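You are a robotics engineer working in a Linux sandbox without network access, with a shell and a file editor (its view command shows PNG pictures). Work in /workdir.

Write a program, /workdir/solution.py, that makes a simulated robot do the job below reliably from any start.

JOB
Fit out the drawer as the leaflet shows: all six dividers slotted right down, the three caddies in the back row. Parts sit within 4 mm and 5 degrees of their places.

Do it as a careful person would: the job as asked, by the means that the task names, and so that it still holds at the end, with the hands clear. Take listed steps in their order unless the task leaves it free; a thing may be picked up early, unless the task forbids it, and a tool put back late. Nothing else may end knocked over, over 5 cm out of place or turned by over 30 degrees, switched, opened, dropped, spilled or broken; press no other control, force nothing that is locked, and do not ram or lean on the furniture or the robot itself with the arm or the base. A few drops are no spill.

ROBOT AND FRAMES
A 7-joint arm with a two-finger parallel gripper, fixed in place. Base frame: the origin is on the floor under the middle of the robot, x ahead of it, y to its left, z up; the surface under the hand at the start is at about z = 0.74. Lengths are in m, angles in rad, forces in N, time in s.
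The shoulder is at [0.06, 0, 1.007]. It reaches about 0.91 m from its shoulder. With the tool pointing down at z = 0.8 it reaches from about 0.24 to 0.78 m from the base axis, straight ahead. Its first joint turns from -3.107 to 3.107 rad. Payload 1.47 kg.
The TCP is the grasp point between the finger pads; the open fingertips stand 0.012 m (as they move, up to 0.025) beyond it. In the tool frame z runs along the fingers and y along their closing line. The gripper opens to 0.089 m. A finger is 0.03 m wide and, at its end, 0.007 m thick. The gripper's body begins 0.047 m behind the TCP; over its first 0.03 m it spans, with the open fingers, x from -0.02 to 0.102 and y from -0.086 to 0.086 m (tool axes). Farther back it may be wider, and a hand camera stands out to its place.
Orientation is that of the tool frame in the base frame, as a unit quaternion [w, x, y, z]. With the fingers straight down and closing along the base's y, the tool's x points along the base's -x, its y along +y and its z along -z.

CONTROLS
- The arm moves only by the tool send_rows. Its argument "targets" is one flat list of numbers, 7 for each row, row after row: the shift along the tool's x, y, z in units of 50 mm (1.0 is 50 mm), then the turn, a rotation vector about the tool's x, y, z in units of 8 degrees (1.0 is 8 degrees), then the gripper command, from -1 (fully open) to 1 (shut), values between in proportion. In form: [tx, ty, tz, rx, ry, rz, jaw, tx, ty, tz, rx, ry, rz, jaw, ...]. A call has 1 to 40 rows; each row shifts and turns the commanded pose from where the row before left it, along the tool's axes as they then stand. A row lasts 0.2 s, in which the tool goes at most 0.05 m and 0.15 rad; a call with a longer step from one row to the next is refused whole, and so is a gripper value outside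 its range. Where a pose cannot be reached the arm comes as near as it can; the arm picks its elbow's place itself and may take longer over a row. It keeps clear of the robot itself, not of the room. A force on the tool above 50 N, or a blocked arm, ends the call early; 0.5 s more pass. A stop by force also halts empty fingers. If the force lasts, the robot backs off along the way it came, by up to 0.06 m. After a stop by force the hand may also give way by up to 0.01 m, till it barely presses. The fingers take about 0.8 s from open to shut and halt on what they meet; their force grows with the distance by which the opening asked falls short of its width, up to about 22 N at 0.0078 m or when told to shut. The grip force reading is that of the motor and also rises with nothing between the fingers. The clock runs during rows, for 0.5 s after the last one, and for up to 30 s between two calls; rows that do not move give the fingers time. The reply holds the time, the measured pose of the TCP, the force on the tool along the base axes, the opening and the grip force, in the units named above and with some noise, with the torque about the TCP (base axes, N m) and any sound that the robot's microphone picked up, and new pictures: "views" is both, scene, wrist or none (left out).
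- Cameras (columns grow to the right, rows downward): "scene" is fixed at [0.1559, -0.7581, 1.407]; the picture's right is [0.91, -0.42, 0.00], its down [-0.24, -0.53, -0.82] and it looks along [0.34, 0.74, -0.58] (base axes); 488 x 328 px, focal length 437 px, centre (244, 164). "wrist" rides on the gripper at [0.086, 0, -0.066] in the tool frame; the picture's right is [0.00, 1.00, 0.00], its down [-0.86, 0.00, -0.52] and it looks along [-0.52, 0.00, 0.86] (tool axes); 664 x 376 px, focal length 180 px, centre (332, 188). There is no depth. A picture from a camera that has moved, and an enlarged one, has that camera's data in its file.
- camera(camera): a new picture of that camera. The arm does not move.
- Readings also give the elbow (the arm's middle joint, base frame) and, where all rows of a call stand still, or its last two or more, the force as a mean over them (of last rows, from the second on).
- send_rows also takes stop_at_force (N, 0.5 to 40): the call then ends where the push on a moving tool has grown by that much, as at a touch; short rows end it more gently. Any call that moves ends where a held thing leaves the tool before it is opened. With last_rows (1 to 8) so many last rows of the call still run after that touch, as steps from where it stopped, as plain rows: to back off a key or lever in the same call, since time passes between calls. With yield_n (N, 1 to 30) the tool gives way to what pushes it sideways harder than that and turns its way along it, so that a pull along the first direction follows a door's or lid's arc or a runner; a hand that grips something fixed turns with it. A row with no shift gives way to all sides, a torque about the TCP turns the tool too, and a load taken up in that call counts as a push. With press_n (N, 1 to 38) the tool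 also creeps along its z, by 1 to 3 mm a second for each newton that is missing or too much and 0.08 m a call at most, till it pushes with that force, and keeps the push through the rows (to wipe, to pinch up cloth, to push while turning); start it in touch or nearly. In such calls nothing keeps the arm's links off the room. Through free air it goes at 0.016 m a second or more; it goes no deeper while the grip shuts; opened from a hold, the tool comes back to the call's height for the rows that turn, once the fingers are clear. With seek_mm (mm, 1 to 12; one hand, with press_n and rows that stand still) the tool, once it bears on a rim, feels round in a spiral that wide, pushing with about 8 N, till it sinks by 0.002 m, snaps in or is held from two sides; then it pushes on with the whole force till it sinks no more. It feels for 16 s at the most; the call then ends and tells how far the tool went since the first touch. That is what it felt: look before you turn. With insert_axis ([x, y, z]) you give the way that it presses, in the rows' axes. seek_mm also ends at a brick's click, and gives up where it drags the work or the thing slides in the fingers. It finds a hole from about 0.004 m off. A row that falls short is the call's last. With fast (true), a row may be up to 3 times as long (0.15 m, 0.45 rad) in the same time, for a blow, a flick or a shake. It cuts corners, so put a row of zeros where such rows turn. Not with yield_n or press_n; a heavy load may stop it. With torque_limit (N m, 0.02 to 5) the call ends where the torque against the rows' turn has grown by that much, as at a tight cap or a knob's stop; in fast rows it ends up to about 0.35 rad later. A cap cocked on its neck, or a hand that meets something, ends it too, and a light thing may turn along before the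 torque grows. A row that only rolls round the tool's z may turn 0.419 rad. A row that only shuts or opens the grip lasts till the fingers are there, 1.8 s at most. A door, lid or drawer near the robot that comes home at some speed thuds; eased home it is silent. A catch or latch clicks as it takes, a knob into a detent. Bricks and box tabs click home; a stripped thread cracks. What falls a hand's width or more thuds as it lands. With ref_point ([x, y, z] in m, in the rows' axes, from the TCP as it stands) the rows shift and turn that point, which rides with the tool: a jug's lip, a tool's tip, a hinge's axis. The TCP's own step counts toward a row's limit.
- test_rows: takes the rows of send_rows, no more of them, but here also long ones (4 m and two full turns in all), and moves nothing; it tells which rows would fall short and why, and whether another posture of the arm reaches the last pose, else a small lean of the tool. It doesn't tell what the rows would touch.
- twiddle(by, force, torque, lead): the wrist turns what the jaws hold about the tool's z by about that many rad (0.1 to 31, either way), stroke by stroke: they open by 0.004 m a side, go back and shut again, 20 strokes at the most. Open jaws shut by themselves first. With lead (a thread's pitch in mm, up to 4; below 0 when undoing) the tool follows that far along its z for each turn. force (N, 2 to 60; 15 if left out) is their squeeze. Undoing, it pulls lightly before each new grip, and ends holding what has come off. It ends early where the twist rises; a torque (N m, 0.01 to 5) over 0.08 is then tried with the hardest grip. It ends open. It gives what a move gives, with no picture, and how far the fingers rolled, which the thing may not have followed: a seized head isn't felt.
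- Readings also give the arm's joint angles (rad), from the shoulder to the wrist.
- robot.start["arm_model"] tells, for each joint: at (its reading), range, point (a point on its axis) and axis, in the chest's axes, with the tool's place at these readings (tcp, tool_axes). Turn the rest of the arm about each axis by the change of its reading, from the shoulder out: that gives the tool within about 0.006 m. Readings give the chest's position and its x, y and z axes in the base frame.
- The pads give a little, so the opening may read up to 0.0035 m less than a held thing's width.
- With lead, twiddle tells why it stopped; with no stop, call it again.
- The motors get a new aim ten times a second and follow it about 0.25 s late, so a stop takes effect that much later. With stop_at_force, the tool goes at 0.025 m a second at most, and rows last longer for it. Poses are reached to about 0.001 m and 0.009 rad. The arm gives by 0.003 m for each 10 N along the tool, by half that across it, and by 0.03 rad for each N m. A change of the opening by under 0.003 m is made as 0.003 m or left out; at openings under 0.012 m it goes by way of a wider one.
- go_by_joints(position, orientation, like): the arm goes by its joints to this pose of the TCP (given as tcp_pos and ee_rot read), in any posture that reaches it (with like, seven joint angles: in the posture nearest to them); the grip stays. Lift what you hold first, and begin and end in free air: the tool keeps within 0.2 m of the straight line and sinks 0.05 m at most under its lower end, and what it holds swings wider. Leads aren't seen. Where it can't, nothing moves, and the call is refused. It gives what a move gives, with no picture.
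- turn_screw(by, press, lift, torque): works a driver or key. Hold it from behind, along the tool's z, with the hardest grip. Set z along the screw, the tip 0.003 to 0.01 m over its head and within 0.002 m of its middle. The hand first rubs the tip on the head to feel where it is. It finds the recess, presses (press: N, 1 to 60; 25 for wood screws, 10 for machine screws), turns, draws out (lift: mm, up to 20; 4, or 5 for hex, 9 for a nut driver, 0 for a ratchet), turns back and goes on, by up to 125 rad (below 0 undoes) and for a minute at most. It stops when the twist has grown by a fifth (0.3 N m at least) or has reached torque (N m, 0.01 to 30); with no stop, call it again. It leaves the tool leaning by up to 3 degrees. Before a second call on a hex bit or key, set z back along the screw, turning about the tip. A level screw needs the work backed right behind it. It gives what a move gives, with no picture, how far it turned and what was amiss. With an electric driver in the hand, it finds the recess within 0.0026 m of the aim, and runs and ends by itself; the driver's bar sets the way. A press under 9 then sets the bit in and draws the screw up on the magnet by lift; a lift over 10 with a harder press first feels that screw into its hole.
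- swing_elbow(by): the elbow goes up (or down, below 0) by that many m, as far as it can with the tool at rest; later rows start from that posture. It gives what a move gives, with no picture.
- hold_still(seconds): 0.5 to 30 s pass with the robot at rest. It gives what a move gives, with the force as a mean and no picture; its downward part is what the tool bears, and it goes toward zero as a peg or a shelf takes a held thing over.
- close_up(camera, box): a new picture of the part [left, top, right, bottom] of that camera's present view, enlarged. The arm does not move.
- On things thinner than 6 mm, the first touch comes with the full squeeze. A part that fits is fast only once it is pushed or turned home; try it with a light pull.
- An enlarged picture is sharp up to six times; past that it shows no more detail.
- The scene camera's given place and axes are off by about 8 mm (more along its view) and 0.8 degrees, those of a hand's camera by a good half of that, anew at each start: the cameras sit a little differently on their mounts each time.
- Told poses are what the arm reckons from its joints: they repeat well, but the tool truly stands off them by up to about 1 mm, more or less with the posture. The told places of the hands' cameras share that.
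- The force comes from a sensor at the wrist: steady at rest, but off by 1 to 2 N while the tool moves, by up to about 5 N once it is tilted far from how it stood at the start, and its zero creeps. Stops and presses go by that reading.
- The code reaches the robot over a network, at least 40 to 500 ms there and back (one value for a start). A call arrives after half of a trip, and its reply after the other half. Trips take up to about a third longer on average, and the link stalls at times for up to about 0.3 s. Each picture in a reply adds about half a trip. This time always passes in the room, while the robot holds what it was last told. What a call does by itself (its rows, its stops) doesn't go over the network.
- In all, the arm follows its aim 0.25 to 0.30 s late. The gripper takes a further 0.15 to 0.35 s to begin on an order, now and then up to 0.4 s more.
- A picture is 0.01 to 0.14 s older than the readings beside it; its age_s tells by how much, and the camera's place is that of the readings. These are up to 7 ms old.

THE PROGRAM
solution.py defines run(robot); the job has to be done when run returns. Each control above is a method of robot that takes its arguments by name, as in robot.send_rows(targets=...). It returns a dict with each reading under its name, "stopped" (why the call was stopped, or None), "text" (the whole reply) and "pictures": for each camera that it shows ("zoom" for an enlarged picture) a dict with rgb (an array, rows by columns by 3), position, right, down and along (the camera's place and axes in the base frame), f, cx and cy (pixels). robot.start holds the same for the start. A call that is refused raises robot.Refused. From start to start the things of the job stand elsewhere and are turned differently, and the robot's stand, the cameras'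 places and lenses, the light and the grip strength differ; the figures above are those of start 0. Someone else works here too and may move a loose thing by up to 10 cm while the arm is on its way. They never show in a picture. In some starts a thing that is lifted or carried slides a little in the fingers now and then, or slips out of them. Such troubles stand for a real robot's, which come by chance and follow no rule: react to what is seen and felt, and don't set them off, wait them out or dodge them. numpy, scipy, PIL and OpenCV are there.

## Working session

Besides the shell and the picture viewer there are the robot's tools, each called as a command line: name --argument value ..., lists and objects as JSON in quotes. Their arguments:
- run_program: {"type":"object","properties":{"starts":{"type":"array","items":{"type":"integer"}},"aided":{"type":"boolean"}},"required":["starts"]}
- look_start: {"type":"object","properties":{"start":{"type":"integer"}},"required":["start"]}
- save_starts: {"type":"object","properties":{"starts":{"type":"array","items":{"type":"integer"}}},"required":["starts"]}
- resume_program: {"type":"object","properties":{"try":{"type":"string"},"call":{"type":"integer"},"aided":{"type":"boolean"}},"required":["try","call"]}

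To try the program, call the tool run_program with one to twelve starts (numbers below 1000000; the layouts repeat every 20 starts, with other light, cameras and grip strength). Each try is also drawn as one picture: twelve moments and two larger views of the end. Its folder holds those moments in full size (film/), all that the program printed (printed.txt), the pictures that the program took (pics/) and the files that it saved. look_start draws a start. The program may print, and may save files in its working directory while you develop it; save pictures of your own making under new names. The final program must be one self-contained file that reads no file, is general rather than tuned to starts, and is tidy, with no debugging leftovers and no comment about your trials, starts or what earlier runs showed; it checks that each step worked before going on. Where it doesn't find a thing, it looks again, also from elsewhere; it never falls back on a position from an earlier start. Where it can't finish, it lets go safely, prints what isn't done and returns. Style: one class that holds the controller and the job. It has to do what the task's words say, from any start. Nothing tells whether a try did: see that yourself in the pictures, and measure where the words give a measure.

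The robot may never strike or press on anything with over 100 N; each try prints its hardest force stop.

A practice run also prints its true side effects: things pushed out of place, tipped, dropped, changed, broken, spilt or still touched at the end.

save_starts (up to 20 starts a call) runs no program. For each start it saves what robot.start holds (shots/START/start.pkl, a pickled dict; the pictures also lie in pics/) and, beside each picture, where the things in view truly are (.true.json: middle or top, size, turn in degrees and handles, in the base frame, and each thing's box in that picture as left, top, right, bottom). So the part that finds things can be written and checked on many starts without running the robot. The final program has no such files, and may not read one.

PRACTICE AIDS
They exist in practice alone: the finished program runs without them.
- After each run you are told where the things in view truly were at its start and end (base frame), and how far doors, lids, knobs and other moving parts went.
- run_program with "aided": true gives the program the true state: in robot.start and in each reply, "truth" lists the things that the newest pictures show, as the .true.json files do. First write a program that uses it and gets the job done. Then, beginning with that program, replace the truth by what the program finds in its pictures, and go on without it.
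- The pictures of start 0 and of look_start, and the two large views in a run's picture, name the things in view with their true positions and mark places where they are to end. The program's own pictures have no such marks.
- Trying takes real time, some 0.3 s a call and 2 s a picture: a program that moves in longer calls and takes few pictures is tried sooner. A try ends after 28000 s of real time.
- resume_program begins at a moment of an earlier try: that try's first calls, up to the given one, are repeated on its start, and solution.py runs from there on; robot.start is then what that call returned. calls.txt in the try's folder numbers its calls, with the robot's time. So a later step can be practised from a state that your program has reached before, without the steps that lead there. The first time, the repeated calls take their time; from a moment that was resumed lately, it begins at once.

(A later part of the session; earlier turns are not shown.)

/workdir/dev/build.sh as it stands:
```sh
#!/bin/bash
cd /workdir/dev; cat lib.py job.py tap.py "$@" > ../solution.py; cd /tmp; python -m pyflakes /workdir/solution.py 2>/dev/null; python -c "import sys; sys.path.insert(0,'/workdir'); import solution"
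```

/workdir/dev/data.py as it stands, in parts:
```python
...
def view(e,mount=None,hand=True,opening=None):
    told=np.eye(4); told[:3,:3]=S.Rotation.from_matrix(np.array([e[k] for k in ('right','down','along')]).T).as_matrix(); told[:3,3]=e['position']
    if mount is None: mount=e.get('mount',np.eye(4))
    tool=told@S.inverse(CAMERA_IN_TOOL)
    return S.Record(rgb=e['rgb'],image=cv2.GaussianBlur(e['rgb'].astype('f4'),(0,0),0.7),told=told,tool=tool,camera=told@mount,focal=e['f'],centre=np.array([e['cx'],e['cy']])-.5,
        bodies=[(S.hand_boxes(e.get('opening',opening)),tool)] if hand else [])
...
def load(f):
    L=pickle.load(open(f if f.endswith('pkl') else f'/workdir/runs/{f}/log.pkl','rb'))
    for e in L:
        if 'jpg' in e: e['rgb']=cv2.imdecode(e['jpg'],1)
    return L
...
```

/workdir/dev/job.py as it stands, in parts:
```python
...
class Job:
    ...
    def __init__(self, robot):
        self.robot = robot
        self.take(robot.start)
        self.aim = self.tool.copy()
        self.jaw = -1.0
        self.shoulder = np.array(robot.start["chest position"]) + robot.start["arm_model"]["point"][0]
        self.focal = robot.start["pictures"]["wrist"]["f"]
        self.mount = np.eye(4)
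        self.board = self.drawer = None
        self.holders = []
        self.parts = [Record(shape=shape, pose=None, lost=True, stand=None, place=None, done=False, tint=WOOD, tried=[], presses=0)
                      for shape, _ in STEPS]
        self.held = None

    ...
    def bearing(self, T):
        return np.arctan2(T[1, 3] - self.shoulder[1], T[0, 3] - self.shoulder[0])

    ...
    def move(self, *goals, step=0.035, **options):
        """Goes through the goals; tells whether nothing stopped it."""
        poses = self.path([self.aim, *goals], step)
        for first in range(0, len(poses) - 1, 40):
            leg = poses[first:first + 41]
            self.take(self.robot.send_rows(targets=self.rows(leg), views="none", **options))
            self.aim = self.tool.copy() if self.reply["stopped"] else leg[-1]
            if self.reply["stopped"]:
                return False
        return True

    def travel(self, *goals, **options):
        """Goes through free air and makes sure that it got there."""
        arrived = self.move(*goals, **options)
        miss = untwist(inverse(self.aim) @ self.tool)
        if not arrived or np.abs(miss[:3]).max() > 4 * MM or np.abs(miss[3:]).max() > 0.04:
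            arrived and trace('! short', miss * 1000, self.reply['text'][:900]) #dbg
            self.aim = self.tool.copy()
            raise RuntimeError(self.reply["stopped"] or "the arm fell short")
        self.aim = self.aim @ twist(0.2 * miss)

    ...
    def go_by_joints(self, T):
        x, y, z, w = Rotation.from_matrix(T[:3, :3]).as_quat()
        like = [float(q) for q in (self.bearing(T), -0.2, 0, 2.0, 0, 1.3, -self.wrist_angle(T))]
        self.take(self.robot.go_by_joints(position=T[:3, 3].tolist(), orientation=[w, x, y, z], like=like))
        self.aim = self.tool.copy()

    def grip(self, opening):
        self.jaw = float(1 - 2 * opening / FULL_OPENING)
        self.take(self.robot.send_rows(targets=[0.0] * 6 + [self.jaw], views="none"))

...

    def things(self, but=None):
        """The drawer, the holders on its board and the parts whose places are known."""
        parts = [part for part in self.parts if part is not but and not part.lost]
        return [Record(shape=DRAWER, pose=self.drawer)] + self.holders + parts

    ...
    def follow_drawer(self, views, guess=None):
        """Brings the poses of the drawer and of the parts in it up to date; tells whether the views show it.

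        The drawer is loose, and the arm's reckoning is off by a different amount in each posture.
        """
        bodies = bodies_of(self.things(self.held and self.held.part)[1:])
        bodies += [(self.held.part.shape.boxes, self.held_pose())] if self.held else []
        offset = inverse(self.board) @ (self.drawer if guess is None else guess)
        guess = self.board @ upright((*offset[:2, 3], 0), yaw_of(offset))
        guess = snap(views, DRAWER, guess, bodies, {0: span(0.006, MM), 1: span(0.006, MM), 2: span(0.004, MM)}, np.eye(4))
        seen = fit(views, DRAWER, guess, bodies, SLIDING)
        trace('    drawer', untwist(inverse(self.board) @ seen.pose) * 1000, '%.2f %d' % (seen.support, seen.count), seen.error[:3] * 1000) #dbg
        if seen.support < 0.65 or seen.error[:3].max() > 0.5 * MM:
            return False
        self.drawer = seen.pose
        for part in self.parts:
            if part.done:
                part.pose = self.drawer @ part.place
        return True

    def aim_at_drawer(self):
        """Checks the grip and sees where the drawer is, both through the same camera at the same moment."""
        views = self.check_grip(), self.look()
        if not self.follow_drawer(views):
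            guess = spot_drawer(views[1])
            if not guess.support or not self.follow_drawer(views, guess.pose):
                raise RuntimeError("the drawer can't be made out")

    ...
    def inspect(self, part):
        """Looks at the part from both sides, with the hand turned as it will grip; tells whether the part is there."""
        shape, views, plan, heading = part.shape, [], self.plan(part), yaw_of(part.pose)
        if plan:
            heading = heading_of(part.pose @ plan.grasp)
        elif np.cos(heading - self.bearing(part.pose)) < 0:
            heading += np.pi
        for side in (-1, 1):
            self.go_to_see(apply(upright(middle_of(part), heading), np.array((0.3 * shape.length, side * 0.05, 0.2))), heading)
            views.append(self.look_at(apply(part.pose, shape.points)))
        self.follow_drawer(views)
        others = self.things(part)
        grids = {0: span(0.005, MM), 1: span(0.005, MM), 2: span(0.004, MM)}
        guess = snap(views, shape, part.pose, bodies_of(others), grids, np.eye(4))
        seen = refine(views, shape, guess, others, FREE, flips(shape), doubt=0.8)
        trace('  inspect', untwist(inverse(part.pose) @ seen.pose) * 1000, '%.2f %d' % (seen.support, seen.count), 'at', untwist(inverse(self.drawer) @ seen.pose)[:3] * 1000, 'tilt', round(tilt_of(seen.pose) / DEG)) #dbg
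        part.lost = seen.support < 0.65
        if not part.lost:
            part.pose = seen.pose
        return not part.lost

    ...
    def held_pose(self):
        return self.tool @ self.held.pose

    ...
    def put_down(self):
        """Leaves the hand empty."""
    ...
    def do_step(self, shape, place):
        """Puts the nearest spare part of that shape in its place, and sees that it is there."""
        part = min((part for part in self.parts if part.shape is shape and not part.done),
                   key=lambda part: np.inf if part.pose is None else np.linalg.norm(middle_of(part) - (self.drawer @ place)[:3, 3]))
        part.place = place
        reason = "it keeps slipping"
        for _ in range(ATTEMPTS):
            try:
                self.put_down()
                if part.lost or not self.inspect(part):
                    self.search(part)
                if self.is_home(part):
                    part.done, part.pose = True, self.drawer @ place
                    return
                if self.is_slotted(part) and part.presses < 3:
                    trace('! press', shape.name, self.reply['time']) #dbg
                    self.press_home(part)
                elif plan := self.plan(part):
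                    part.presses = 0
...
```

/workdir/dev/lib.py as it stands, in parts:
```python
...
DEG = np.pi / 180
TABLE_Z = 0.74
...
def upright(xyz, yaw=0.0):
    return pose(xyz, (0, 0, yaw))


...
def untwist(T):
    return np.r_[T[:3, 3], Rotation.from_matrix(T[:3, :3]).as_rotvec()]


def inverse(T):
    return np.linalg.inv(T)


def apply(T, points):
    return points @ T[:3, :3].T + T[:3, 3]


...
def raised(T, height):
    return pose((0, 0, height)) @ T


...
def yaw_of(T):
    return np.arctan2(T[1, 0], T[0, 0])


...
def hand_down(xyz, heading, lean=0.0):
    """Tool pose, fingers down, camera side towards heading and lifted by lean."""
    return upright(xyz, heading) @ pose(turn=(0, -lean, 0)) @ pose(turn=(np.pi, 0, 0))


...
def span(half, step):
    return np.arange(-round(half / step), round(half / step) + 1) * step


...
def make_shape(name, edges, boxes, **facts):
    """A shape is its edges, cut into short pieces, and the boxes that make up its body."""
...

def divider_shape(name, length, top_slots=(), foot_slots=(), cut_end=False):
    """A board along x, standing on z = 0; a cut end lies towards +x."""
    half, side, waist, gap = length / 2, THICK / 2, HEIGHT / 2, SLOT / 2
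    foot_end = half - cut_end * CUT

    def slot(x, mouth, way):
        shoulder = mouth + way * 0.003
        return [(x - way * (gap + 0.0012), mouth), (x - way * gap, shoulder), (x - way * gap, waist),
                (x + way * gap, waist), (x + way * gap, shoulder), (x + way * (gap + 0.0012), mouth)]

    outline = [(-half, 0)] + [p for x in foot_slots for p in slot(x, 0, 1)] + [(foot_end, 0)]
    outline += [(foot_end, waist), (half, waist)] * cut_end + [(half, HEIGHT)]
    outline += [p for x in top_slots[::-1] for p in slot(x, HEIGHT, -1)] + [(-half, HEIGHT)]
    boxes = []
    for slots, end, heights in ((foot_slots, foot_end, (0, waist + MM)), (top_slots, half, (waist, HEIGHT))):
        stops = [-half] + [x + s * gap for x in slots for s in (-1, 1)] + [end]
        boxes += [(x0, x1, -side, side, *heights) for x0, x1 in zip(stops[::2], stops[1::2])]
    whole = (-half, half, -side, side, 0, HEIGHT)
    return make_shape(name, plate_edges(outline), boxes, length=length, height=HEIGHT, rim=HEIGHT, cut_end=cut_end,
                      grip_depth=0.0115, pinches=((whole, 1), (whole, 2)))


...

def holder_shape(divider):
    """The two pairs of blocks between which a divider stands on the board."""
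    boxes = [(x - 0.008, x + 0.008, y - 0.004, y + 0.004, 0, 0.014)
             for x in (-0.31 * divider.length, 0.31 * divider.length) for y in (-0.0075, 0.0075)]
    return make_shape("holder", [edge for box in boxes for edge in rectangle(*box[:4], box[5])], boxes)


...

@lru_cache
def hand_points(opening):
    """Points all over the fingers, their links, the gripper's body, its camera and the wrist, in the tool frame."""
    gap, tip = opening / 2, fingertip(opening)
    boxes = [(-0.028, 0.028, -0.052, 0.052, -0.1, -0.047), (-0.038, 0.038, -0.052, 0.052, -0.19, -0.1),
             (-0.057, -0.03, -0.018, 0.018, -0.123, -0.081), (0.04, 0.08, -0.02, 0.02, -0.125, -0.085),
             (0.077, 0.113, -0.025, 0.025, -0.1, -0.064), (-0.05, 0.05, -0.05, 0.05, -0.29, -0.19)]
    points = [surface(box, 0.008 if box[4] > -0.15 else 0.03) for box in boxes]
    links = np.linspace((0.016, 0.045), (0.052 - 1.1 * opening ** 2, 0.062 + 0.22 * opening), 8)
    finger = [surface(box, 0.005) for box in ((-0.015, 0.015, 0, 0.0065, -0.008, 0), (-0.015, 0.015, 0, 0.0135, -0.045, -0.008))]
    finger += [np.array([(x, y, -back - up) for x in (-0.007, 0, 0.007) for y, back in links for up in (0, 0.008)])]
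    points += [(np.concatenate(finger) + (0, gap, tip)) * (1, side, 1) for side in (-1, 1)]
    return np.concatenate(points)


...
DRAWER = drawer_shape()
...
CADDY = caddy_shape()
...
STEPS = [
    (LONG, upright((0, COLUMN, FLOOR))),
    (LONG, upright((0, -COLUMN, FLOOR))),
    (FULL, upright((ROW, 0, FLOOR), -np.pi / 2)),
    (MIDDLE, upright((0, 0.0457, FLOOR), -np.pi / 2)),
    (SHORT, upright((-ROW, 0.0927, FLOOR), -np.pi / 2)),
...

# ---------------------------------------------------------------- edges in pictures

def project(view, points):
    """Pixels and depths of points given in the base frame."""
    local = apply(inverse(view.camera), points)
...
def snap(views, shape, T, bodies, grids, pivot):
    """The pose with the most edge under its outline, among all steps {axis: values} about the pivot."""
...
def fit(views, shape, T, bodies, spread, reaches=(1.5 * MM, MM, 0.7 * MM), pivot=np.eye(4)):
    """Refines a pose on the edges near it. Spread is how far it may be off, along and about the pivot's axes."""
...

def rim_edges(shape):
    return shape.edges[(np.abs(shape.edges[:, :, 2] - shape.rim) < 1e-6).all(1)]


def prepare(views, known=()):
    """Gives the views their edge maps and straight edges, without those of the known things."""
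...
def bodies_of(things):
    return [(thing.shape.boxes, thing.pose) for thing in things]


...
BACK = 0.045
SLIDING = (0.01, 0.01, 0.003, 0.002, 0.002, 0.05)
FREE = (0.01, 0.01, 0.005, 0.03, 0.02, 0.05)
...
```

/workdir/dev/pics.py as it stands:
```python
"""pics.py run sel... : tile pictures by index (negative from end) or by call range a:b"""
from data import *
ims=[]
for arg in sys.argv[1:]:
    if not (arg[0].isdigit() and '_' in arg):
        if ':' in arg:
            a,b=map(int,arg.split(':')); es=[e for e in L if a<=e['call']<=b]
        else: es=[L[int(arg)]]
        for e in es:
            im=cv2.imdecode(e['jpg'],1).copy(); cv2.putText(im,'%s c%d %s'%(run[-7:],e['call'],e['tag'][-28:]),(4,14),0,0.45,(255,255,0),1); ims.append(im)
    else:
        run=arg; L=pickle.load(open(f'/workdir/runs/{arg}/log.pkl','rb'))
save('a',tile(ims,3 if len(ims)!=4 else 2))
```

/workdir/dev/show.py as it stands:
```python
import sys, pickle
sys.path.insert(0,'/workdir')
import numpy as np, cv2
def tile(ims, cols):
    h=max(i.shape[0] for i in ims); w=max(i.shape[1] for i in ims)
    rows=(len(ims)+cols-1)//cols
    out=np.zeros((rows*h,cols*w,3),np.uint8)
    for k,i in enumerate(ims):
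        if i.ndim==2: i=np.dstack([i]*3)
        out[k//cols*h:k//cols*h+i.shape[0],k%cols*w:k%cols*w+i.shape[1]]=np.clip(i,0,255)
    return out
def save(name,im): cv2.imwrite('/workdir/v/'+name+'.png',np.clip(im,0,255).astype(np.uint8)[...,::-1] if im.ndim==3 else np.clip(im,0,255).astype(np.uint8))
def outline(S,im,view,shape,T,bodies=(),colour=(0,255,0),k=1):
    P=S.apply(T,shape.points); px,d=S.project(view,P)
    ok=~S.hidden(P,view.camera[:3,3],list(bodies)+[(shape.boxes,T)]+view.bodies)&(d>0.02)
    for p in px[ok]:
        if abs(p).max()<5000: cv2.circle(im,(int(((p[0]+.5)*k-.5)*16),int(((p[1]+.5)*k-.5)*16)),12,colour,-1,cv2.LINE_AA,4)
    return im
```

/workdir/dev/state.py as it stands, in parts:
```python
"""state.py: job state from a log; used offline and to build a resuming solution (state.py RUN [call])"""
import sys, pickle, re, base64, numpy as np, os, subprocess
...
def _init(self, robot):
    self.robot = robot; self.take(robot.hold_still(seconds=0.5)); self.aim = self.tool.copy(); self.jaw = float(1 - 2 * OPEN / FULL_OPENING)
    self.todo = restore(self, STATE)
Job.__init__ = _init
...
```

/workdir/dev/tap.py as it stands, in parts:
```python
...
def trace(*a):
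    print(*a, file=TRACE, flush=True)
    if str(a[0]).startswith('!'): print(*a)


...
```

```bash
cd /workdir/dev; python - <<'E'
s=open('lib.py').read()
s=s.replace('''

# ---------------------------------------------------------------- edges in pictures
''','''

@lru_cache
def divided_drawer(count):
    """The drawer as one shape with the dividers of the first count steps."""
    edges, boxes = list(DRAWER.edges), list(DRAWER.boxes)
    for shape, place in STEPS[:count]:
        edges += list(apply(place, rim_edges(shape)))
        boxes += [np.sort(apply(place, box.T).T) for box in shape.boxes]
    return make_shape("drawer", edges, boxes)


# ---------------------------------------------------------------- edges in pictures
''')
open('lib.py','w').write(s)
E
cat > t21.py <<'E'
from data import *
BY={s.name:s for s in S.SHAPES}
MM=S.MM
def fd(views,shape,D,bodies):
    g=S.snap(views,shape,D,bodies,{0:S.span(0.006,MM),1:S.span(0.006,MM),2:S.span(0.004,MM)},np.eye(4))
    return S.fit(views,shape,g,bodies,S.SLIDING)
for run in sys.argv[1:]:
    L=load(run); print(run); n=0
    for i,e in enumerate(L):
        if e['tag'].endswith('aim_at_drawer') and e['held']:
            views=[view(e),view(L[i-1])]
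            held=(BY[e['held'][0]].boxes,e['tool']@e['held'][1])
            D=e['drawer']; D0=L[20]['drawer']
            isin=lambda p:abs((S.inverse(D)@p)[1,3])<0.12 and (S.inverse(D)@p)[2,3]<0.01
            parts=[(BY[n].boxes,p) for n,p in e['parts'] if p is not None and isin(p)]
            cad=[(BY[n].boxes,p) for n,p in e['parts'] if p is not None and isin(p) and n=='caddy']
            k=len(parts)-len(cad)
            if k<3: continue
            b=fd(views,S.DRAWER,D,parts+[held]); c=fd(views,S.divided_drawer(k),D,cad+[held])
            f=lambda r:'%5.1f %5.1f %5.1f %4.1f %4.1f %5.1f s%.2f e%.2f'%(*(S.untwist(S.inverse(D0)@r.pose)*1000),r.support,r.error[:3].max()*1000)
            print(i,e['held'][0][:5],k,f(b),'|',f(c))
E
python t21.py 030_start27 030_start21
```

```text
030_start27
67 middl 3   0.2  -0.0  -0.0  0.5  0.2   0.1 s0.85 e0.21 |   0.4  -0.6   0.0  0.6  4.2   0.4 s0.90 e0.07
69 middl 3   0.6  -0.2  -0.1  0.4  1.4  -0.5 s0.78 e0.16 |   0.7  -0.5  -0.1  0.2  4.1   0.4 s0.89 e0.06
78 short 4   0.1  -0.5  -0.3  0.7  1.1  -0.9 s0.94 e0.11 |   0.3  -0.6  -0.0  0.1  3.8   0.2 s0.95 e0.07
80 short 4   0.3  -0.6  -0.2  0.9  2.4  -0.3 s0.91 e0.13 |   0.5  -0.6   0.0  0.5  4.4   0.6 s0.96 e0.06
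89 short 5   0.4  -0.9   0.1  1.5  0.1  -1.6 s0.89 e0.11 |   0.5  -1.1   0.3  2.3  2.9  -0.9 s0.93 e0.07
91 short 5   0.3  -1.5   0.1  2.3  0.9  -0.9 s0.93 e0.14 |   0.4  -1.4   0.2  2.2  3.1  -1.3 s0.95 e0.05
100 caddy 6   0.1   3.7   3.2  0.6 -2.9  -0.9 s0.93 e0.76 |   0.6  -0.4  -0.8  1.1 -2.8  -1.0 s0.93 e0.52
030_start21
60 middl 3   0.2   0.7   0.2  0.4  1.7   0.3 s0.86 e0.18 |   0.2   0.2   0.3  0.8  3.1   0.7 s0.92 e0.07
62 middl 3  -0.0   0.4   0.3  0.7  2.7   0.8 s0.85 e0.11 |  -0.0   0.2   0.3  0.8  2.5   1.3 s0.93 e0.06
71 short 4  -0.1   0.1   0.4  0.8 -0.0   0.3 s0.95 e0.10 |   0.1  -0.1   0.6  1.2  3.5   1.6 s0.95 e0.07
78 short 4  -0.1  -0.1   0.1  0.4  0.2   0.3 s0.96 e0.10 |   0.1  -0.3   0.3  1.1  3.7   1.6 s0.96 e0.07
80 short 4  -0.1  -0.1   0.1  1.0  0.6   0.5 s0.87 e0.13 |   0.1  -0.4   0.3  1.6  3.5   2.2 s0.93 e0.06
89 short 5  -0.1  -0.3  -0.3 -0.7  1.5  -1.1 s0.97 e0.11 |   0.1  -0.3   0.0  0.7  4.9  -1.5 s0.96 e0.07
91 short 5   0.1   0.2  -0.2 -0.4  2.1  -1.6 s0.97 e0.13 |   0.2   0.1  -0.1  0.1  4.0  -1.9 s0.96 e0.07
100 caddy 6   0.1  -0.2  -0.1  0.6 -0.5  -0.6 s0.98 e0.30 |   0.1  -0.3  -0.5 -1.7 -0.7   0.1 s0.96 e0.26
102 caddy 6  -0.1  -0.3  -0.3  0.2  0.4  -0.4 s0.96 e0.28 |  -0.1  -0.5  -0.6 -0.9 -0.1   0.3 s0.94 e0.22
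105 caddy 6  -0.1   0.2   0.1  0.2  0.4  -0.9 s0.96 e0.30 |  -0.1  -0.0  -0.3 -1.6  0.1  -0.3 s0.96 e0.26
107 caddy 6  -0.2  -0.1   0.0  0.5  0.5  -0.7 s0.94 e0.28 |  -0.2  -0.4  -0.5 -1.7 -0.1   0.3 s0.93 e0.24
116 caddy 6   0.1  -0.2  -0.2  0.7  0.6  -0.2 s0.98 e0.12 |   0.2  -0.1  -0.3 -0.6 -0.2  -0.0 s0.98 e0.11
118 caddy 6   0.4  -0.2  -0.1  0.5 -0.1  -0.4 s0.98 e0.12 |   0.5  -0.1  -0.2 -0.2 -0.7  -0.1 s0.97 e0.11
121 caddy 6   0.2   0.1   0.0  0.6  0.4  -0.9 s0.97 e0.12 |   0.2   0.1  -0.1 -0.3 -0.2  -0.7 s0.97 e0.11
123 caddy 6   0.4  -0.0  -0.3  0.5  0.3   0.1 s0.98 e0.12 |   0.5   0.0  -0.3 -0.1 -0.4   0.3 s0.97 e0.11
132 caddy 6   0.4  -0.0   0.1  0.2  0.2   0.2 s0.97 e0.22 |   0.4   0.4  -0.5  2.2 -0.7  -1.0 s0.97 e0.17
134 caddy 6   0.2   0.0  -0.3  0.3  0.1  -0.8 s0.98 e0.24 |   0.2   0.2  -0.7  1.9 -0.8  -2.0 s0.98 e0.15
```

```bash
cd /workdir; for r in runs/030_*; do echo $r; awk '/plan caddy/{f=1;print $0} f&&/down  |failed  /{print} f&&/inspect/&&/\[ ?(8|9)[0-9]\.[0-9]* /{print}' $r/trace.txt | cut -c1-130 | grep -v "at \[ *[0-9.]* *-2[0-9][0-9]"; done 2>&1 | head -90
```

```text
runs/030_start13
  plan caddy 3 [ 0.  0. 73.] lean 0
    down     A [-0.21 -0.59 -0.31] B [-0.21 -0.67 -0.07] F [-4.3 -1.3  7.4] T [ 0.06  0.06 -0.  ]
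  inspect [ 1.49  0.57 -0.16  1.57  1.86  0.56] 0.95 372 at [90.57 93.52  6.03] tilt 0
  plan caddy 2 [ 0.  0. 73.] lean 0
    down     A [ 0.63  0.51 -0.01] B [0.63 0.44 0.23] F [4.7  0.29 2.  ] T [-0.06 -0.08 -0.03]
  inspect [-1.96 -0.4  -0.54 -1.57  7.85  1.72] 0.94 369 at [90.83 -0.08  5.56] tilt 0
  plan caddy 2 [ 0.  0. 73.] lean 0
    down     A [-0.44  0.33  0.1 ] B [-0.44  0.37  0.17] F [-0.5  0.  -0.1] T [ 0.    0.06 -0.03]
  inspect [ 1.66  0.31 -0.16 -0.59 -3.1   0.61] 0.95 372 at [ 90.66 -93.4    5.87] tilt 0
runs/030_start17
  plan caddy 4 [ 0.  0. 73.] lean 0
    down     A [ 0.17  0.29 -0.15] B [ 0.17  0.26 -0.25] F [2.56 0.42 3.89] T [-0.03 -0.07 -0.04]
  inspect [-1.06 -0.22  0.17  0.18  0.71  1.26] 0.93 356 at [90.61 94.24  5.82] tilt 0
  plan caddy 4 [ 0.  0. 73.] lean 0
    down     A [ 0.33 -0.1  -0.16] B [ 0.33 -0.03 -0.18] F [3.55 0.28 3.89] T [-0.02 -0.09 -0.09]
  inspect [-1.17  0.18  0.18  3.8   2.51  2.17] 0.91 347 at [90.34 -0.11  6.01] tilt 0
  plan caddy 3 [ 0.  0. 73.] lean 0
    down     A [ 0.19 -0.04 -0.28] B [ 0.19 -0.11 -0.2 ] F [-3.69  0.43  4.79] T [-0.03 -0.03 -0.07]
  inspect [ 0.96  0.29 -0.25 -2.25 -2.45  0.39] 0.93 356 at [ 90.58 -93.6    5.94] tilt 0
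runs/030_start21
  plan caddy 23 [ 0.  0. 73.] lean 20
    failed   A [-0.28 -0.25 56.88] B [-0.28 -0.36 56.92] F [-0.35 -0.35 -0.3 ] T [0.04 0.04 0.01]
    down     A [-0.75 -0.64 -0.41] B [-0.75 -0.64 -0.6 ] F [-1.34 -0.64  4.2 ] T [0.01 0.04 0.01]
  inspect [  1.71  -0.44   0.25  -0.89 -13.64  -1.02] 0.81 303 at [90.3  92.86  6.05] tilt 1
  plan caddy 3 [ 0.  0. 73.] lean 0
    failed   A [-0.75 -0.76 57.86] B [-0.75 -0.98 57.82] F [-0.92 -0.64  0.5 ] T [0.08 0.08 0.04]
    down     A [-0.8   0.03  0.01] B [-0.8   0.12  0.09] F [-2.11  0.14  4.5 ] T [ 0.02  0.01 -0.03]
  inspect [ 1.35 -0.05 -0.18  0.01 -2.57  0.44] 0.93 365 at [90.05  0.02  5.87] tilt 0
  plan caddy 2 [ 0.  0. 73.] lean 0
    down     A [0.33 0.6  0.  ] B [0.33 0.62 0.1 ] F [2.18 0.5  5.2 ] T [-0.03 -0.13  0.02]
  inspect [-1.56  0.2  -0.39 -0.47  8.7   0.31] 0.98 371 at [ 90.89 -94.35   5.93] tilt 1
runs/030_start22
  plan caddy 5 [ 0.  0. 73.] lean 0
    down     A [ 0.38  0.31 -0.19] B [0.38 0.47 0.05] F [-2.97 -1.57  6.  ] T [ 0.08  0.05 -0.07]
  inspect [ 0.91 -0.28 -0.06 -0.04 -0.22  1.23] 0.94 352 at [90.52 94.15  5.69] tilt 0
  plan caddy 4 [ 0.  0. 73.] lean 0
    down     A [-0.69 -0.16  0.08] B [-0.69 -0.22 -0.04] F [2.9  1.49 5.  ] T [-0.07 -0.    0.03]
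  inspect [-0.4   0.5  -0.54  1.18  2.39  1.94] 0.89 331 at [90.59 -0.31  5.48] tilt 0
  plan caddy 3 [ 0.  0. 73.] lean 0
    down     A [ 0.58 -0.69 -0.51] B [ 0.58 -0.61 -0.26] F [-1.41 -0.99  4.3 ] T [0.12 0.02 0.02]
  inspect [ 0.96 -0.62  0.38 -0.45 -2.52 -0.79] 0.90 337 at [ 90.88 -95.03   5.99] tilt 0
runs/030_start27
  plan caddy 92 [ 0.  0. 73.] lean 45
  plan caddy 0 [ 0.  0. 73.] lean 0
  plan caddy 0 [ 0.  0. 73.] lean 0
  plan caddy 0 [ 0.  0. 73.] lean 0
  plan caddy 0 [ 0.  0. 73.] lean 0
  plan caddy 0 [ 0.  0. 73.] lean 0
  plan caddy 0 [ 0.  0. 73.] lean 0
  plan caddy 0 [ 0.  0. 73.] lean 0
  plan caddy 0 [ 0.  0. 73.] lean 0
  plan caddy 0 [ 0.  0. 73.] lean 0
  plan caddy 0 [ 0.  0. 73.] lean 0
  plan caddy 0 [ 0.  0. 73.] lean 0
  plan caddy 0 [ 0.  0. 73.] lean 0
  plan caddy 0 [ 0.  0. 73.] lean 0
runs/030_start29
  plan caddy 3 [ 0.  0. 73.] lean 0
    down     A [ 0.29 -0.58 -0.06] B [ 0.29 -0.45 -0.09] F [-3.4  -1.61  7.1 ] T [ 0.08  0.03 -0.02]
  inspect [ 0.75 -0.43  0.29  2.22 -4.49 -0.07] 0.96 342 at [90.54 92.92  5.87] tilt 0
  plan caddy 2 [ 0.  0. 73.] lean 0
    down     A [0.01 0.59 0.26] B [0.01 0.63 0.06] F [0.2 0.6 1. ] T [-0.08 -0.05  0.02]
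  inspect [-1.51  0.27 -0.4  -1.26 -0.05  0.79] 0.95 331 at [91.   -0.88  5.77] tilt 0
  plan caddy 2 [ 0.  0. 73.] lean 0
    down     A [-0.63 -0.33  0.24] B [-0.63 -0.34  0.11] F [-3.61 -1.    6.7 ] T [0.03 0.03 0.01]
  inspect [ 1.72 -0.3  -0.26 -1.09 -6.23 -0.37] 0.92 345 at [ 90.41 -94.45   5.86] tilt 0
runs/030_start3
  plan caddy 5 [ 0.  0. 73.] lean 0
    down     A [0.56 0.16 0.1 ] B [0.56 0.09 0.21] F [-3.11 -0.99  4.3 ] T [ 0.06 -0.01  0.02]
  inspect [ 0.95  0.32  0.14  0.17 -3.09  2.27] 0.77 299 at [90.98 94.72  5.49] tilt 0
  plan caddy 5 [ 0.  0. 73.] lean 0
    down     A [-0.91 -0.56  0.25] B [-0.91 -0.69 -0.  ] F [ 2.33 -0.21  4.1 ] T [ 0.04  0.15 -0.01]
  inspect [-0.65 -0.32  0.01 -1.7   1.54  0.49] 0.85 332 at [91.06  0.95  6.13] tilt 0
  plan caddy 4 [ 0.  0. 73.] lean 0
    down     A [ 1.19 -0.77 -0.44] B [ 1.19 -0.62 -0.25] F [-1.7   0.28  3.6 ] T [-0.01 -0.06 -0.  ]
  inspect [ 0.24  0.51 -0.    0.73 -4.29  1.28] 0.88 338 at [ 90.81 -94.32   5.93] tilt 0
runs/030_start9
  plan caddy 3 [ 0.  0. 73.] lean 0
    down     A [ 0.27 -0.69 -0.2 ] B [ 0.27 -0.59 -0.09] F [-1.61 -0.8   6.8 ] T [0.   0.12 0.04]
  inspect [ 0.39  0.68 -0.03  3.27 -5.32  0.86] 0.93 359 at [90.21 94.13  5.72] tilt 0
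  plan caddy 2 [ 0.  0. 73.] lean 0
    down     A [-0.64 -0.05 -0.24] B [-0.64 -0.17 -0.32] F [ 2.3  -1.01  6.6 ] T [ 0.08 -0.15 -0.03]
  inspect [-0.11 -0.12  0.27  0.24  4.47  0.89] 0.90 351 at [90.25  0.23  5.99] tilt 0
  plan caddy 2 [ 0.  0. 73.] lean 0
    down     A [-0.34 -0.6  -0.01] B [-0.34 -0.71 -0.13] F [ 1.3  -0.81  6.2 ] T [ 0.04 -0.17 -0.01]
  inspect [-0.38 -0.45  0.3  -0.1   5.85  2.13] 0.84 315 at [ 90.09 -93.09   5.74] tilt 0
```

```bash
cd /workdir/dev; python - <<'E'
s=open('lib.py').read()
a=s.index('@lru_cache\ndef divided_drawer'); b=s.index('# ---------------------------------------------------------------- edges in pictures')
s=s[:a].rstrip('\n')+'''
DIVIDED = divided_drawer_shape([(shape, place) for shape, place in STEPS if shape is not CADDY])


'''+s[b:]
s=s.replace('''def holder_shape(''','''def divided_drawer_shape(dividers):
    """The drawer as one shape with the dividers, pairs of a shape and its place."""
    edges, boxes = list(DRAWER.edges), list(DRAWER.boxes)
    for shape, place in dividers:
        edges += list(apply(place, rim_edges(shape)))
        boxes += [np.sort(apply(place, box.T).T) for box in shape.boxes]
    return make_shape("drawer", edges, boxes)


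def holder_shape(''')
r='''def rim_edges(shape):
    return shape.edges[(np.abs(shape.edges[:, :, 2] - shape.rim) < 1e-6).all(1)]


'''
s=s.replace(r,'').replace('def divider_shape(',r+'def divider_shape(')
s=s.replace('SLIDING = (','STILL = (0.0005, 0.0005, 0.0005, 0.002, 0.002, 0.002)\nSLIDING = (')
open('lib.py','w').write(s)

s=open('job.py').read()
a=s.index('        bodies = bodies_of(self.things(self.held and self.held.part)[1:])'); b=s.index('        self.drawer = seen.pose\n        for part')
s=s[:a]+'''        dividers = [part for part in self.parts if part.shape is not CADDY]
        shape, merged = (DIVIDED, dividers) if all(part.done for part in dividers) else (DRAWER, [])
        bodies = bodies_of(self.things(self.held and self.held.part, *merged)[1:])
        bodies += [(self.held.part.shape.boxes, self.held_pose())] if self.held else []
        offset = inverse(self.board) @ (self.drawer if guess is None else guess)
        guess = self.board @ upright((*offset[:2, 3], 0), yaw_of(offset))
        guess = snap(views, shape, guess, bodies, {0: span(0.006, MM), 1: span(0.006, MM), 2: span(0.004, MM)}, np.eye(4))
        seen = fit(views, shape, guess, bodies, SLIDING)
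        if seen.error[:3].max() > 0.6 * MM:
            seen = fit(views, shape, self.drawer, bodies, STILL)
        trace('    drawer', untwist(inverse(self.board) @ seen.pose) * 1000, '%.2f %d' % (seen.support, seen.count), seen.error[:3] * 1000) #dbg
        if seen.support < 0.65 or seen.count < 100:
            return False
'''+s[b:]
s=s.replace('''    def things(self, but=None):
        """The drawer, the holders on its board and the parts whose places are known."""
        parts = [part for part in self.parts if part is not but and not part.lost]''','''    def things(self, *but):
        """The drawer, the holders on its board and the parts whose places are known."""
        parts = [part for part in self.parts if not part.lost and not any(part is other for other in but)]''')
s=s.replace('''            self.aim = self.tool.copy() if self.reply["stopped"] else leg[-1]
            if self.reply["stopped"]:
                return False
        return True
''','''            self.aim = self.tool.copy() if self.reply["stopped"] or "out of reach" in self.reply["text"] else leg[-1]
            if self.reply["stopped"]:
                return False
        return True
''')
s=s.replace('''        miss = untwist(inverse(self.aim) @ self.tool)
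        if not arrived or''','''        miss = untwist(inverse(goals[-1]) @ self.tool)
        if not arrived or''')
s=s.replace('''            self.aim = self.tool.copy()
            raise RuntimeError(self.reply["stopped"] or "the arm fell short")''','''            self.aim, self.fell_short = self.tool.copy(), arrived
            raise RuntimeError(self.reply["stopped"] or "the arm fell short")''')
s=s.replace('''    def grip(self, opening):''','''    def unwind(self):
        """If the wrist has flipped or the arm fell short, takes the usual posture again, high up where there is room."""
        trace('  joints', np.array(self.reply['joint angles'])) #dbg
        if self.fell_short or abs(self.reply["joint angles"][4]) > np.pi / 2:
            trace('! unwind', self.reply['time'], np.array(self.reply['joint angles'])) #dbg
            home = upright((0, 0, TABLE_Z + 0.33), self.bearing(self.board)) @ hand_down((0.4, 0, 0), 0, 20 * DEG)
            self.move(raised(self.aim, max(TABLE_Z + 0.25 - self.aim[2, 3], 0)), home)
            self.go_by_joints(home)
            self.fell_short = False

    def grip(self, opening):''')
s=s.replace('''        self.jaw = -1.0
''','''        self.jaw = -1.0
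        self.fell_short = False
''')
s=s.replace('''            try:
                self.put_down()
                if part.lost or''','''            try:
                if self.fell_short:
                    self.unwind()
                self.put_down()
                if abs(self.reply["joint angles"][4]) > np.pi / 2:
                    self.unwind()
                if part.lost or''')
s=s.replace('''        """If the wrist has flipped or the arm fell short, takes the usual posture again, high up where there is room."""
        trace('  joints', np.array(self.reply['joint angles'])) #dbg
        if self.fell_short or abs(self.reply["joint angles"][4]) > np.pi / 2:
            trace('! unwind', self.reply['time'], np.array(self.reply['joint angles'])) #dbg
            home = upright((0, 0, TABLE_Z + 0.33), self.bearing(self.board)) @ hand_down((0.4, 0, 0), 0, 20 * DEG)
            self.move(raised(self.aim, max(TABLE_Z + 0.25 - self.aim[2, 3], 0)), home)
            self.go_by_joints(home)
            self.fell_short = False
''','''        """Brings the arm back to its usual posture, high up and near its base, where the hand has room to swing."""
        trace('! unwind', self.reply['time'], np.array(self.reply['joint angles'])) #dbg
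        home = upright((0, 0, TABLE_Z + 0.33), self.bearing(self.board)) @ hand_down((0.4, 0, 0), 0, 20 * DEG)
        self.move(raised(self.aim, max(TABLE_Z + 0.25 - self.aim[2, 3], 0)), home)
        self.go_by_joints(home)
        self.fell_short = False
''')
s=s.replace("""        trace('  inspect', untwist""","""        trace('  joints', np.array(self.reply['joint angles'])) #dbg
        trace('  inspect', untwist""")
open('job.py','w').write(s)
s=open('state.py').read()
s=s.replace("self.todo = restore","self.fell_short = False; self.todo = restore")
open('state.py','w').write(s)
E
python - <<'E'
import pickle
s=pickle.load(open('/workdir/shots/0/start.pkl','rb'))
print(s.keys())
E
grep -h "drawer \[" ../runs/030_*/trace.txt | awk '{n=0; for(i=1;i<=NF;i++) if ($i ~ /^[01]\.[0-9][0-9]$/ && $(i+1) ~ /^[0-9]+$/) {print $i,$(i+1)}}' | sort -k2 -n | awk '$2>0' | head -20
python state.py 030_start27 308 3
```

```text
dict_keys(['stopped', 'text', 'time', 'tcp_pos', 'ee_rot', 'force', 'wrist_torque', 'opening', 'grasp_force', 'joint angles', 'elbow', 'chest position', 'chest axes', 'pictures', 'arm_model'])
0.95 94
1.00 94
0.99 95
0.99 95
1.00 95
0.98 97
0.99 97
0.90 100
0.98 102
0.99 102
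0.93 111
0.99 112
0.98 113
0.99 113
0.98 114
0.98 114
0.99 116
0.77 132
0.82 141
0.88 147
resume at call 308
```

resume_program --try "030_start27" --call 308 --aided true

```text
start 27: the program ran to its end; ended at 757 s after 93 calls; force stops 0; side effects: none; picture: runs/032_start27/film.png
truly, at the start (base frame, m): long divider middle [0.337, 0.511, 0.777], turned 45.0 degrees; long divider middle [0.366, 0.483, 0.777], turned 45.0 degrees; full-width divider middle [0.394, 0.454, 0.777], turned 45.0 degrees; middle divider middle [0.661, 0.188, 0.777], turned 45.0 degrees; short divider middle [0.632, 0.11, 0.777], turned 45.0 degrees; short divider middle [0.738, 0.216, 0.777], turned 45.0 degrees; oak caddy middle [0.645, 0.04, 0.788], turned 45.0 degrees; oak caddy middle [0.727, 0.122, 0.788], turned 45.0 degrees; oak caddy middle [0.809, 0.204, 0.788], turned 45.0 degrees; grooved drawer middle [0.522, 0.318, 0.788], turned -45.0 degrees; parts board middle [0.537, 0.311, 0.751], turned -45.0 degrees
truly, at the end (base frame, m): long divider middle [0.569, 0.298, 0.783], turned 45.0 degrees; long divider middle [0.502, 0.364, 0.783], turned 45.0 degrees; full-width divider middle [0.576, 0.372, 0.783], turned -45.0 degrees; middle divider middle [0.503, 0.363, 0.783], turned -45.0 degrees; short divider middle [0.429, 0.356, 0.783], turned -45.0 degrees; short divider middle [0.559, 0.225, 0.783], turned 135.0 degrees; oak caddy middle [0.666, 0.328, 0.794], turned 135.0 degrees; oak caddy middle [0.599, 0.395, 0.794], turned 135.0 degrees; oak caddy middle [0.533, 0.461, 0.794], turned 135.0 degrees; grooved drawer middle [0.522, 0.318, 0.788], turned -45.0 degrees; parts board middle [0.537, 0.311, 0.751], turned -45.0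 degrees; drawer leaflet middle [0.846, 0.59, 0.873], turned -42.0 degrees; orange t-shirt middle [0.86, 0.018, 0.759], its own corners (two of the hem, then the upper outer ends) [[0.877, 0.101, 0.742], [0.899, 0.107, 0.742], [0.921, 0.009, 0.741], [0.938, 0.029, 0.742]], the middle of its top edge [0.8, -0.057, 0.761], 23% lying open
! unwind 589.5 [ 1.33  0.61 -0.92  1.42 -2.54 -1.11  2.71]
STEP DONE
! end: calls 93 pics 33 time 755.8 cpu 4
```

```bash
cd /workdir/dev; sed -i 's/seen.count < 100/seen.count < 80/' job.py; python state.py 029_start21 1000 1; tail -3 ../runs/029_start21/calls.txt
```

```text
resume at call 179
178 292.1 s send_rows
179 292.2 s close_up
180 297.1 s send_rows
```

resume_program --try "029_start21" --call 179 --aided true

```text
start 21: the program ran to its end; ended at 413 s after 65 calls; force stops 0; side effects: none; picture: runs/033_start21/film.png
truly, at the start (base frame, m): long divider middle [0.267, 0.511, 0.777], turned 45.0 degrees; long divider middle [0.295, 0.483, 0.777], turned 45.0 degrees; full-width divider middle [0.324, 0.454, 0.777], turned 45.0 degrees; middle divider middle [0.59, 0.188, 0.777], turned 45.0 degrees; short divider middle [0.562, 0.11, 0.777], turned 45.0 degrees; short divider middle [0.668, 0.216, 0.777], turned 45.0 degrees; oak caddy middle [0.575, 0.039, 0.788], turned 45.0 degrees; oak caddy middle [0.657, 0.121, 0.788], turned 45.0 degrees; oak caddy middle [0.739, 0.203, 0.788], turned 45.0 degrees; grooved drawer middle [0.451, 0.317, 0.788], turned -45.0 degrees; parts board middle [0.467, 0.311, 0.751], turned -45.0 degrees
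truly, at the end (base frame, m): long divider middle [0.498, 0.298, 0.783], turned 45.0 degrees; long divider middle [0.431, 0.364, 0.783], turned 45.0 degrees; full-width divider middle [0.505, 0.372, 0.783], turned -45.0 degrees; middle divider middle [0.432, 0.364, 0.783], turned -45.0 degrees; short divider middle [0.358, 0.356, 0.783], turned -45.0 degrees; short divider middle [0.668, 0.216, 0.777], turned 45.0 degrees; oak caddy middle [0.575, 0.039, 0.788], turned 45.0 degrees; oak caddy middle [0.657, 0.121, 0.788], turned 45.0 degrees; oak caddy middle [0.739, 0.203, 0.788], turned 45.0 degrees; grooved drawer middle [0.451, 0.318, 0.788], turned -45.0 degrees; parts board middle [0.467, 0.311, 0.751], turned -45.0 degrees; orange t-shirt middle [0.172, 0.635, 0.757], its own corners (two of the hem, then the upper outer ends) [[0.113, 0.518, 0.742], [0.062, 0.511, 0.742], [0.09, 0.656, 0.741], [0.069, 0.637, 0.741]], the middle of its top edge [0.266, 0.7, 0.742], 25% lying open
STEP DONE
! end: calls 65 pics 19 time 412.9 cpu 28
```

```bash
cd /workdir; cut -c1-200 runs/033_start21/trace.txt; cd dev; python pics.py 033_start21 0:40
```

```text
    drawer [-0.08  0.21  0.18  0.08 -0.85 -0.2 ] 0.89 424 [0.15 0.15 0.29]
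  search ['0.99 246 0.55', '0.70 87 0.35', '0.98 243 0.55', '0.98 243 0.55', '0.99 246 0.55']
    drawer [-0.24  0.36 -0.22 -0.33  0.03  0.76] 0.97 155 [0.14 0.14 0.29]
  joints [-0.28 -0.17  0.68  2.5   0.33  0.55 -0.5 ]
  inspect [-0.06 -0.06 -0.11 -1.34  0.32 -0.25] 0.99 167 at [ -81.2  -163.41    0.12] tilt 0
  home? [300.65  74.04   5.97]
  shove [-1. -0.  0.] 0.03 tip [ -12.65 -173.46   21.92] y [-0. -1. -0.] lean 0
    drawer [-0.04  0.03 -0.09 -0.8  -0.02 -0.69] 0.86 218 [0.14 0.15 0.3 ]
  joints [-0.32 -0.33  0.69  2.62  0.52  0.59 -0.67]
  inspect [  6.14   0.86  -0.03  -0.27  -0.11 -39.99] 0.75 129 at [-115.18 -162.77   -0.05] tilt 0
  home? [298.15 107.59   6.14]
    test_rows every row is in reach
  rescue cost 15 rest tilt 0 [ 20.   144.    66.05] w 6 open 0.014 tilts [0, 0] tcp [-54.    0.   46.5] z [ 0.  0. -1.]
    shut 0.0061 [0.3, -0.1, 0.2]
    lifted 0.0061 [0.1, -0.1, -0.3]
   stop 31 365.1 _run_code/MAIN/do_step/put_down/move stopped in row 12: the force on the tool changed by as much  []
    set down [ 0.44  0.83 -0.35] 0.0061 [0.0, -0.3, 0.7]
    drawer [0.35 0.16 0.44 0.09 0.36 1.33] 0.98 89 [0.37 0.15 0.42]
  joints [-0.26  0.1   1.37  2.12 -0.26  0.76  0.47]
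  inspect [-5.37 -0.75  0.11 -0.92 -4.64  2.73] 1.00 152 at [ 14.5  143.15  65.51] tilt 0
  home? [102.29 124.06  59.76]
  plan short divider 8 [ 0.   0.  44.5] lean 0
    grip 0.3 0.98 [-0.48  0.29 27.67]
    grip 0.4 0.96 [-0.71  0.09 27.28]
    drawer [ 0.19  0.18  0.16  0.53 -0.55  0.42] 0.94 725 [0.06 0.09 0.1 ]
    grip 0.4 1.00 [ 0.   -0.57 27.16]
    drawer [0.19 0.18 0.11 0.49 0.12 1.24] 0.88 438 [0.08 0.13 0.11]
    above    A [ 1.49 -0.33 62.94] B [ 1.46 -0.1  65.45] F [ 0.57 -0.   -0.1 ] T [-0.01  0.08 -0.  ]
    first    A [ 2.66  0.27 56.39] B [ 2.61  0.07 59.41] F [ 0.57 -0.28 -0.4 ] T [-0.04  0.09  0.02]
   stop 55 396.7 _run_code/MAIN/do_step/insert/move stopped in row 10: the force on the tool changed by as much  []
    pushed   A [-0.44  0.35 56.21] B [-0.49  0.22 59.4 ] F [ 1.48 -0.36 -0.1 ] T [-0.01  0.06  0.02]
    wiggled  A [ 0.21 -0.04 56.02] B [ 0.21  0.26 55.73] F [ 0.42 -0.   -0.2 ] T [-0.01  0.07  0.01]
    entered  A [ 0.14 -0.35 50.22] B [ 0.14  0.14 49.93] F [ 0.42 -0.   -0.1 ] T [-0.03  0.07 -0.  ]
    grip 0.4 1.00 [-1.28 -0.28 27.27]
    down     A [ 0.35 -0.26 -0.52] B [0.35 0.05 0.07] F [ 0.77 -2.47  7.5 ] T [-0.13 -0.18 -0.06]
    drawer [ 0.49  0.31  0.04  0.21 -3.58 -0.58] 0.91 325 [0.09 0.08 0.18]
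  joints [ 0.28  0.41  0.86  1.87 -0.61  1.16  2.18]
  inspect [-0.54  0.79  0.4   0.03  0.16  0.39] 1.00 143 at [-57.76  92.67   6.48] tilt 0
  home? [0.3  0.62 0.76]
! end: calls 65 pics 19 time 412.9 cpu 28
```

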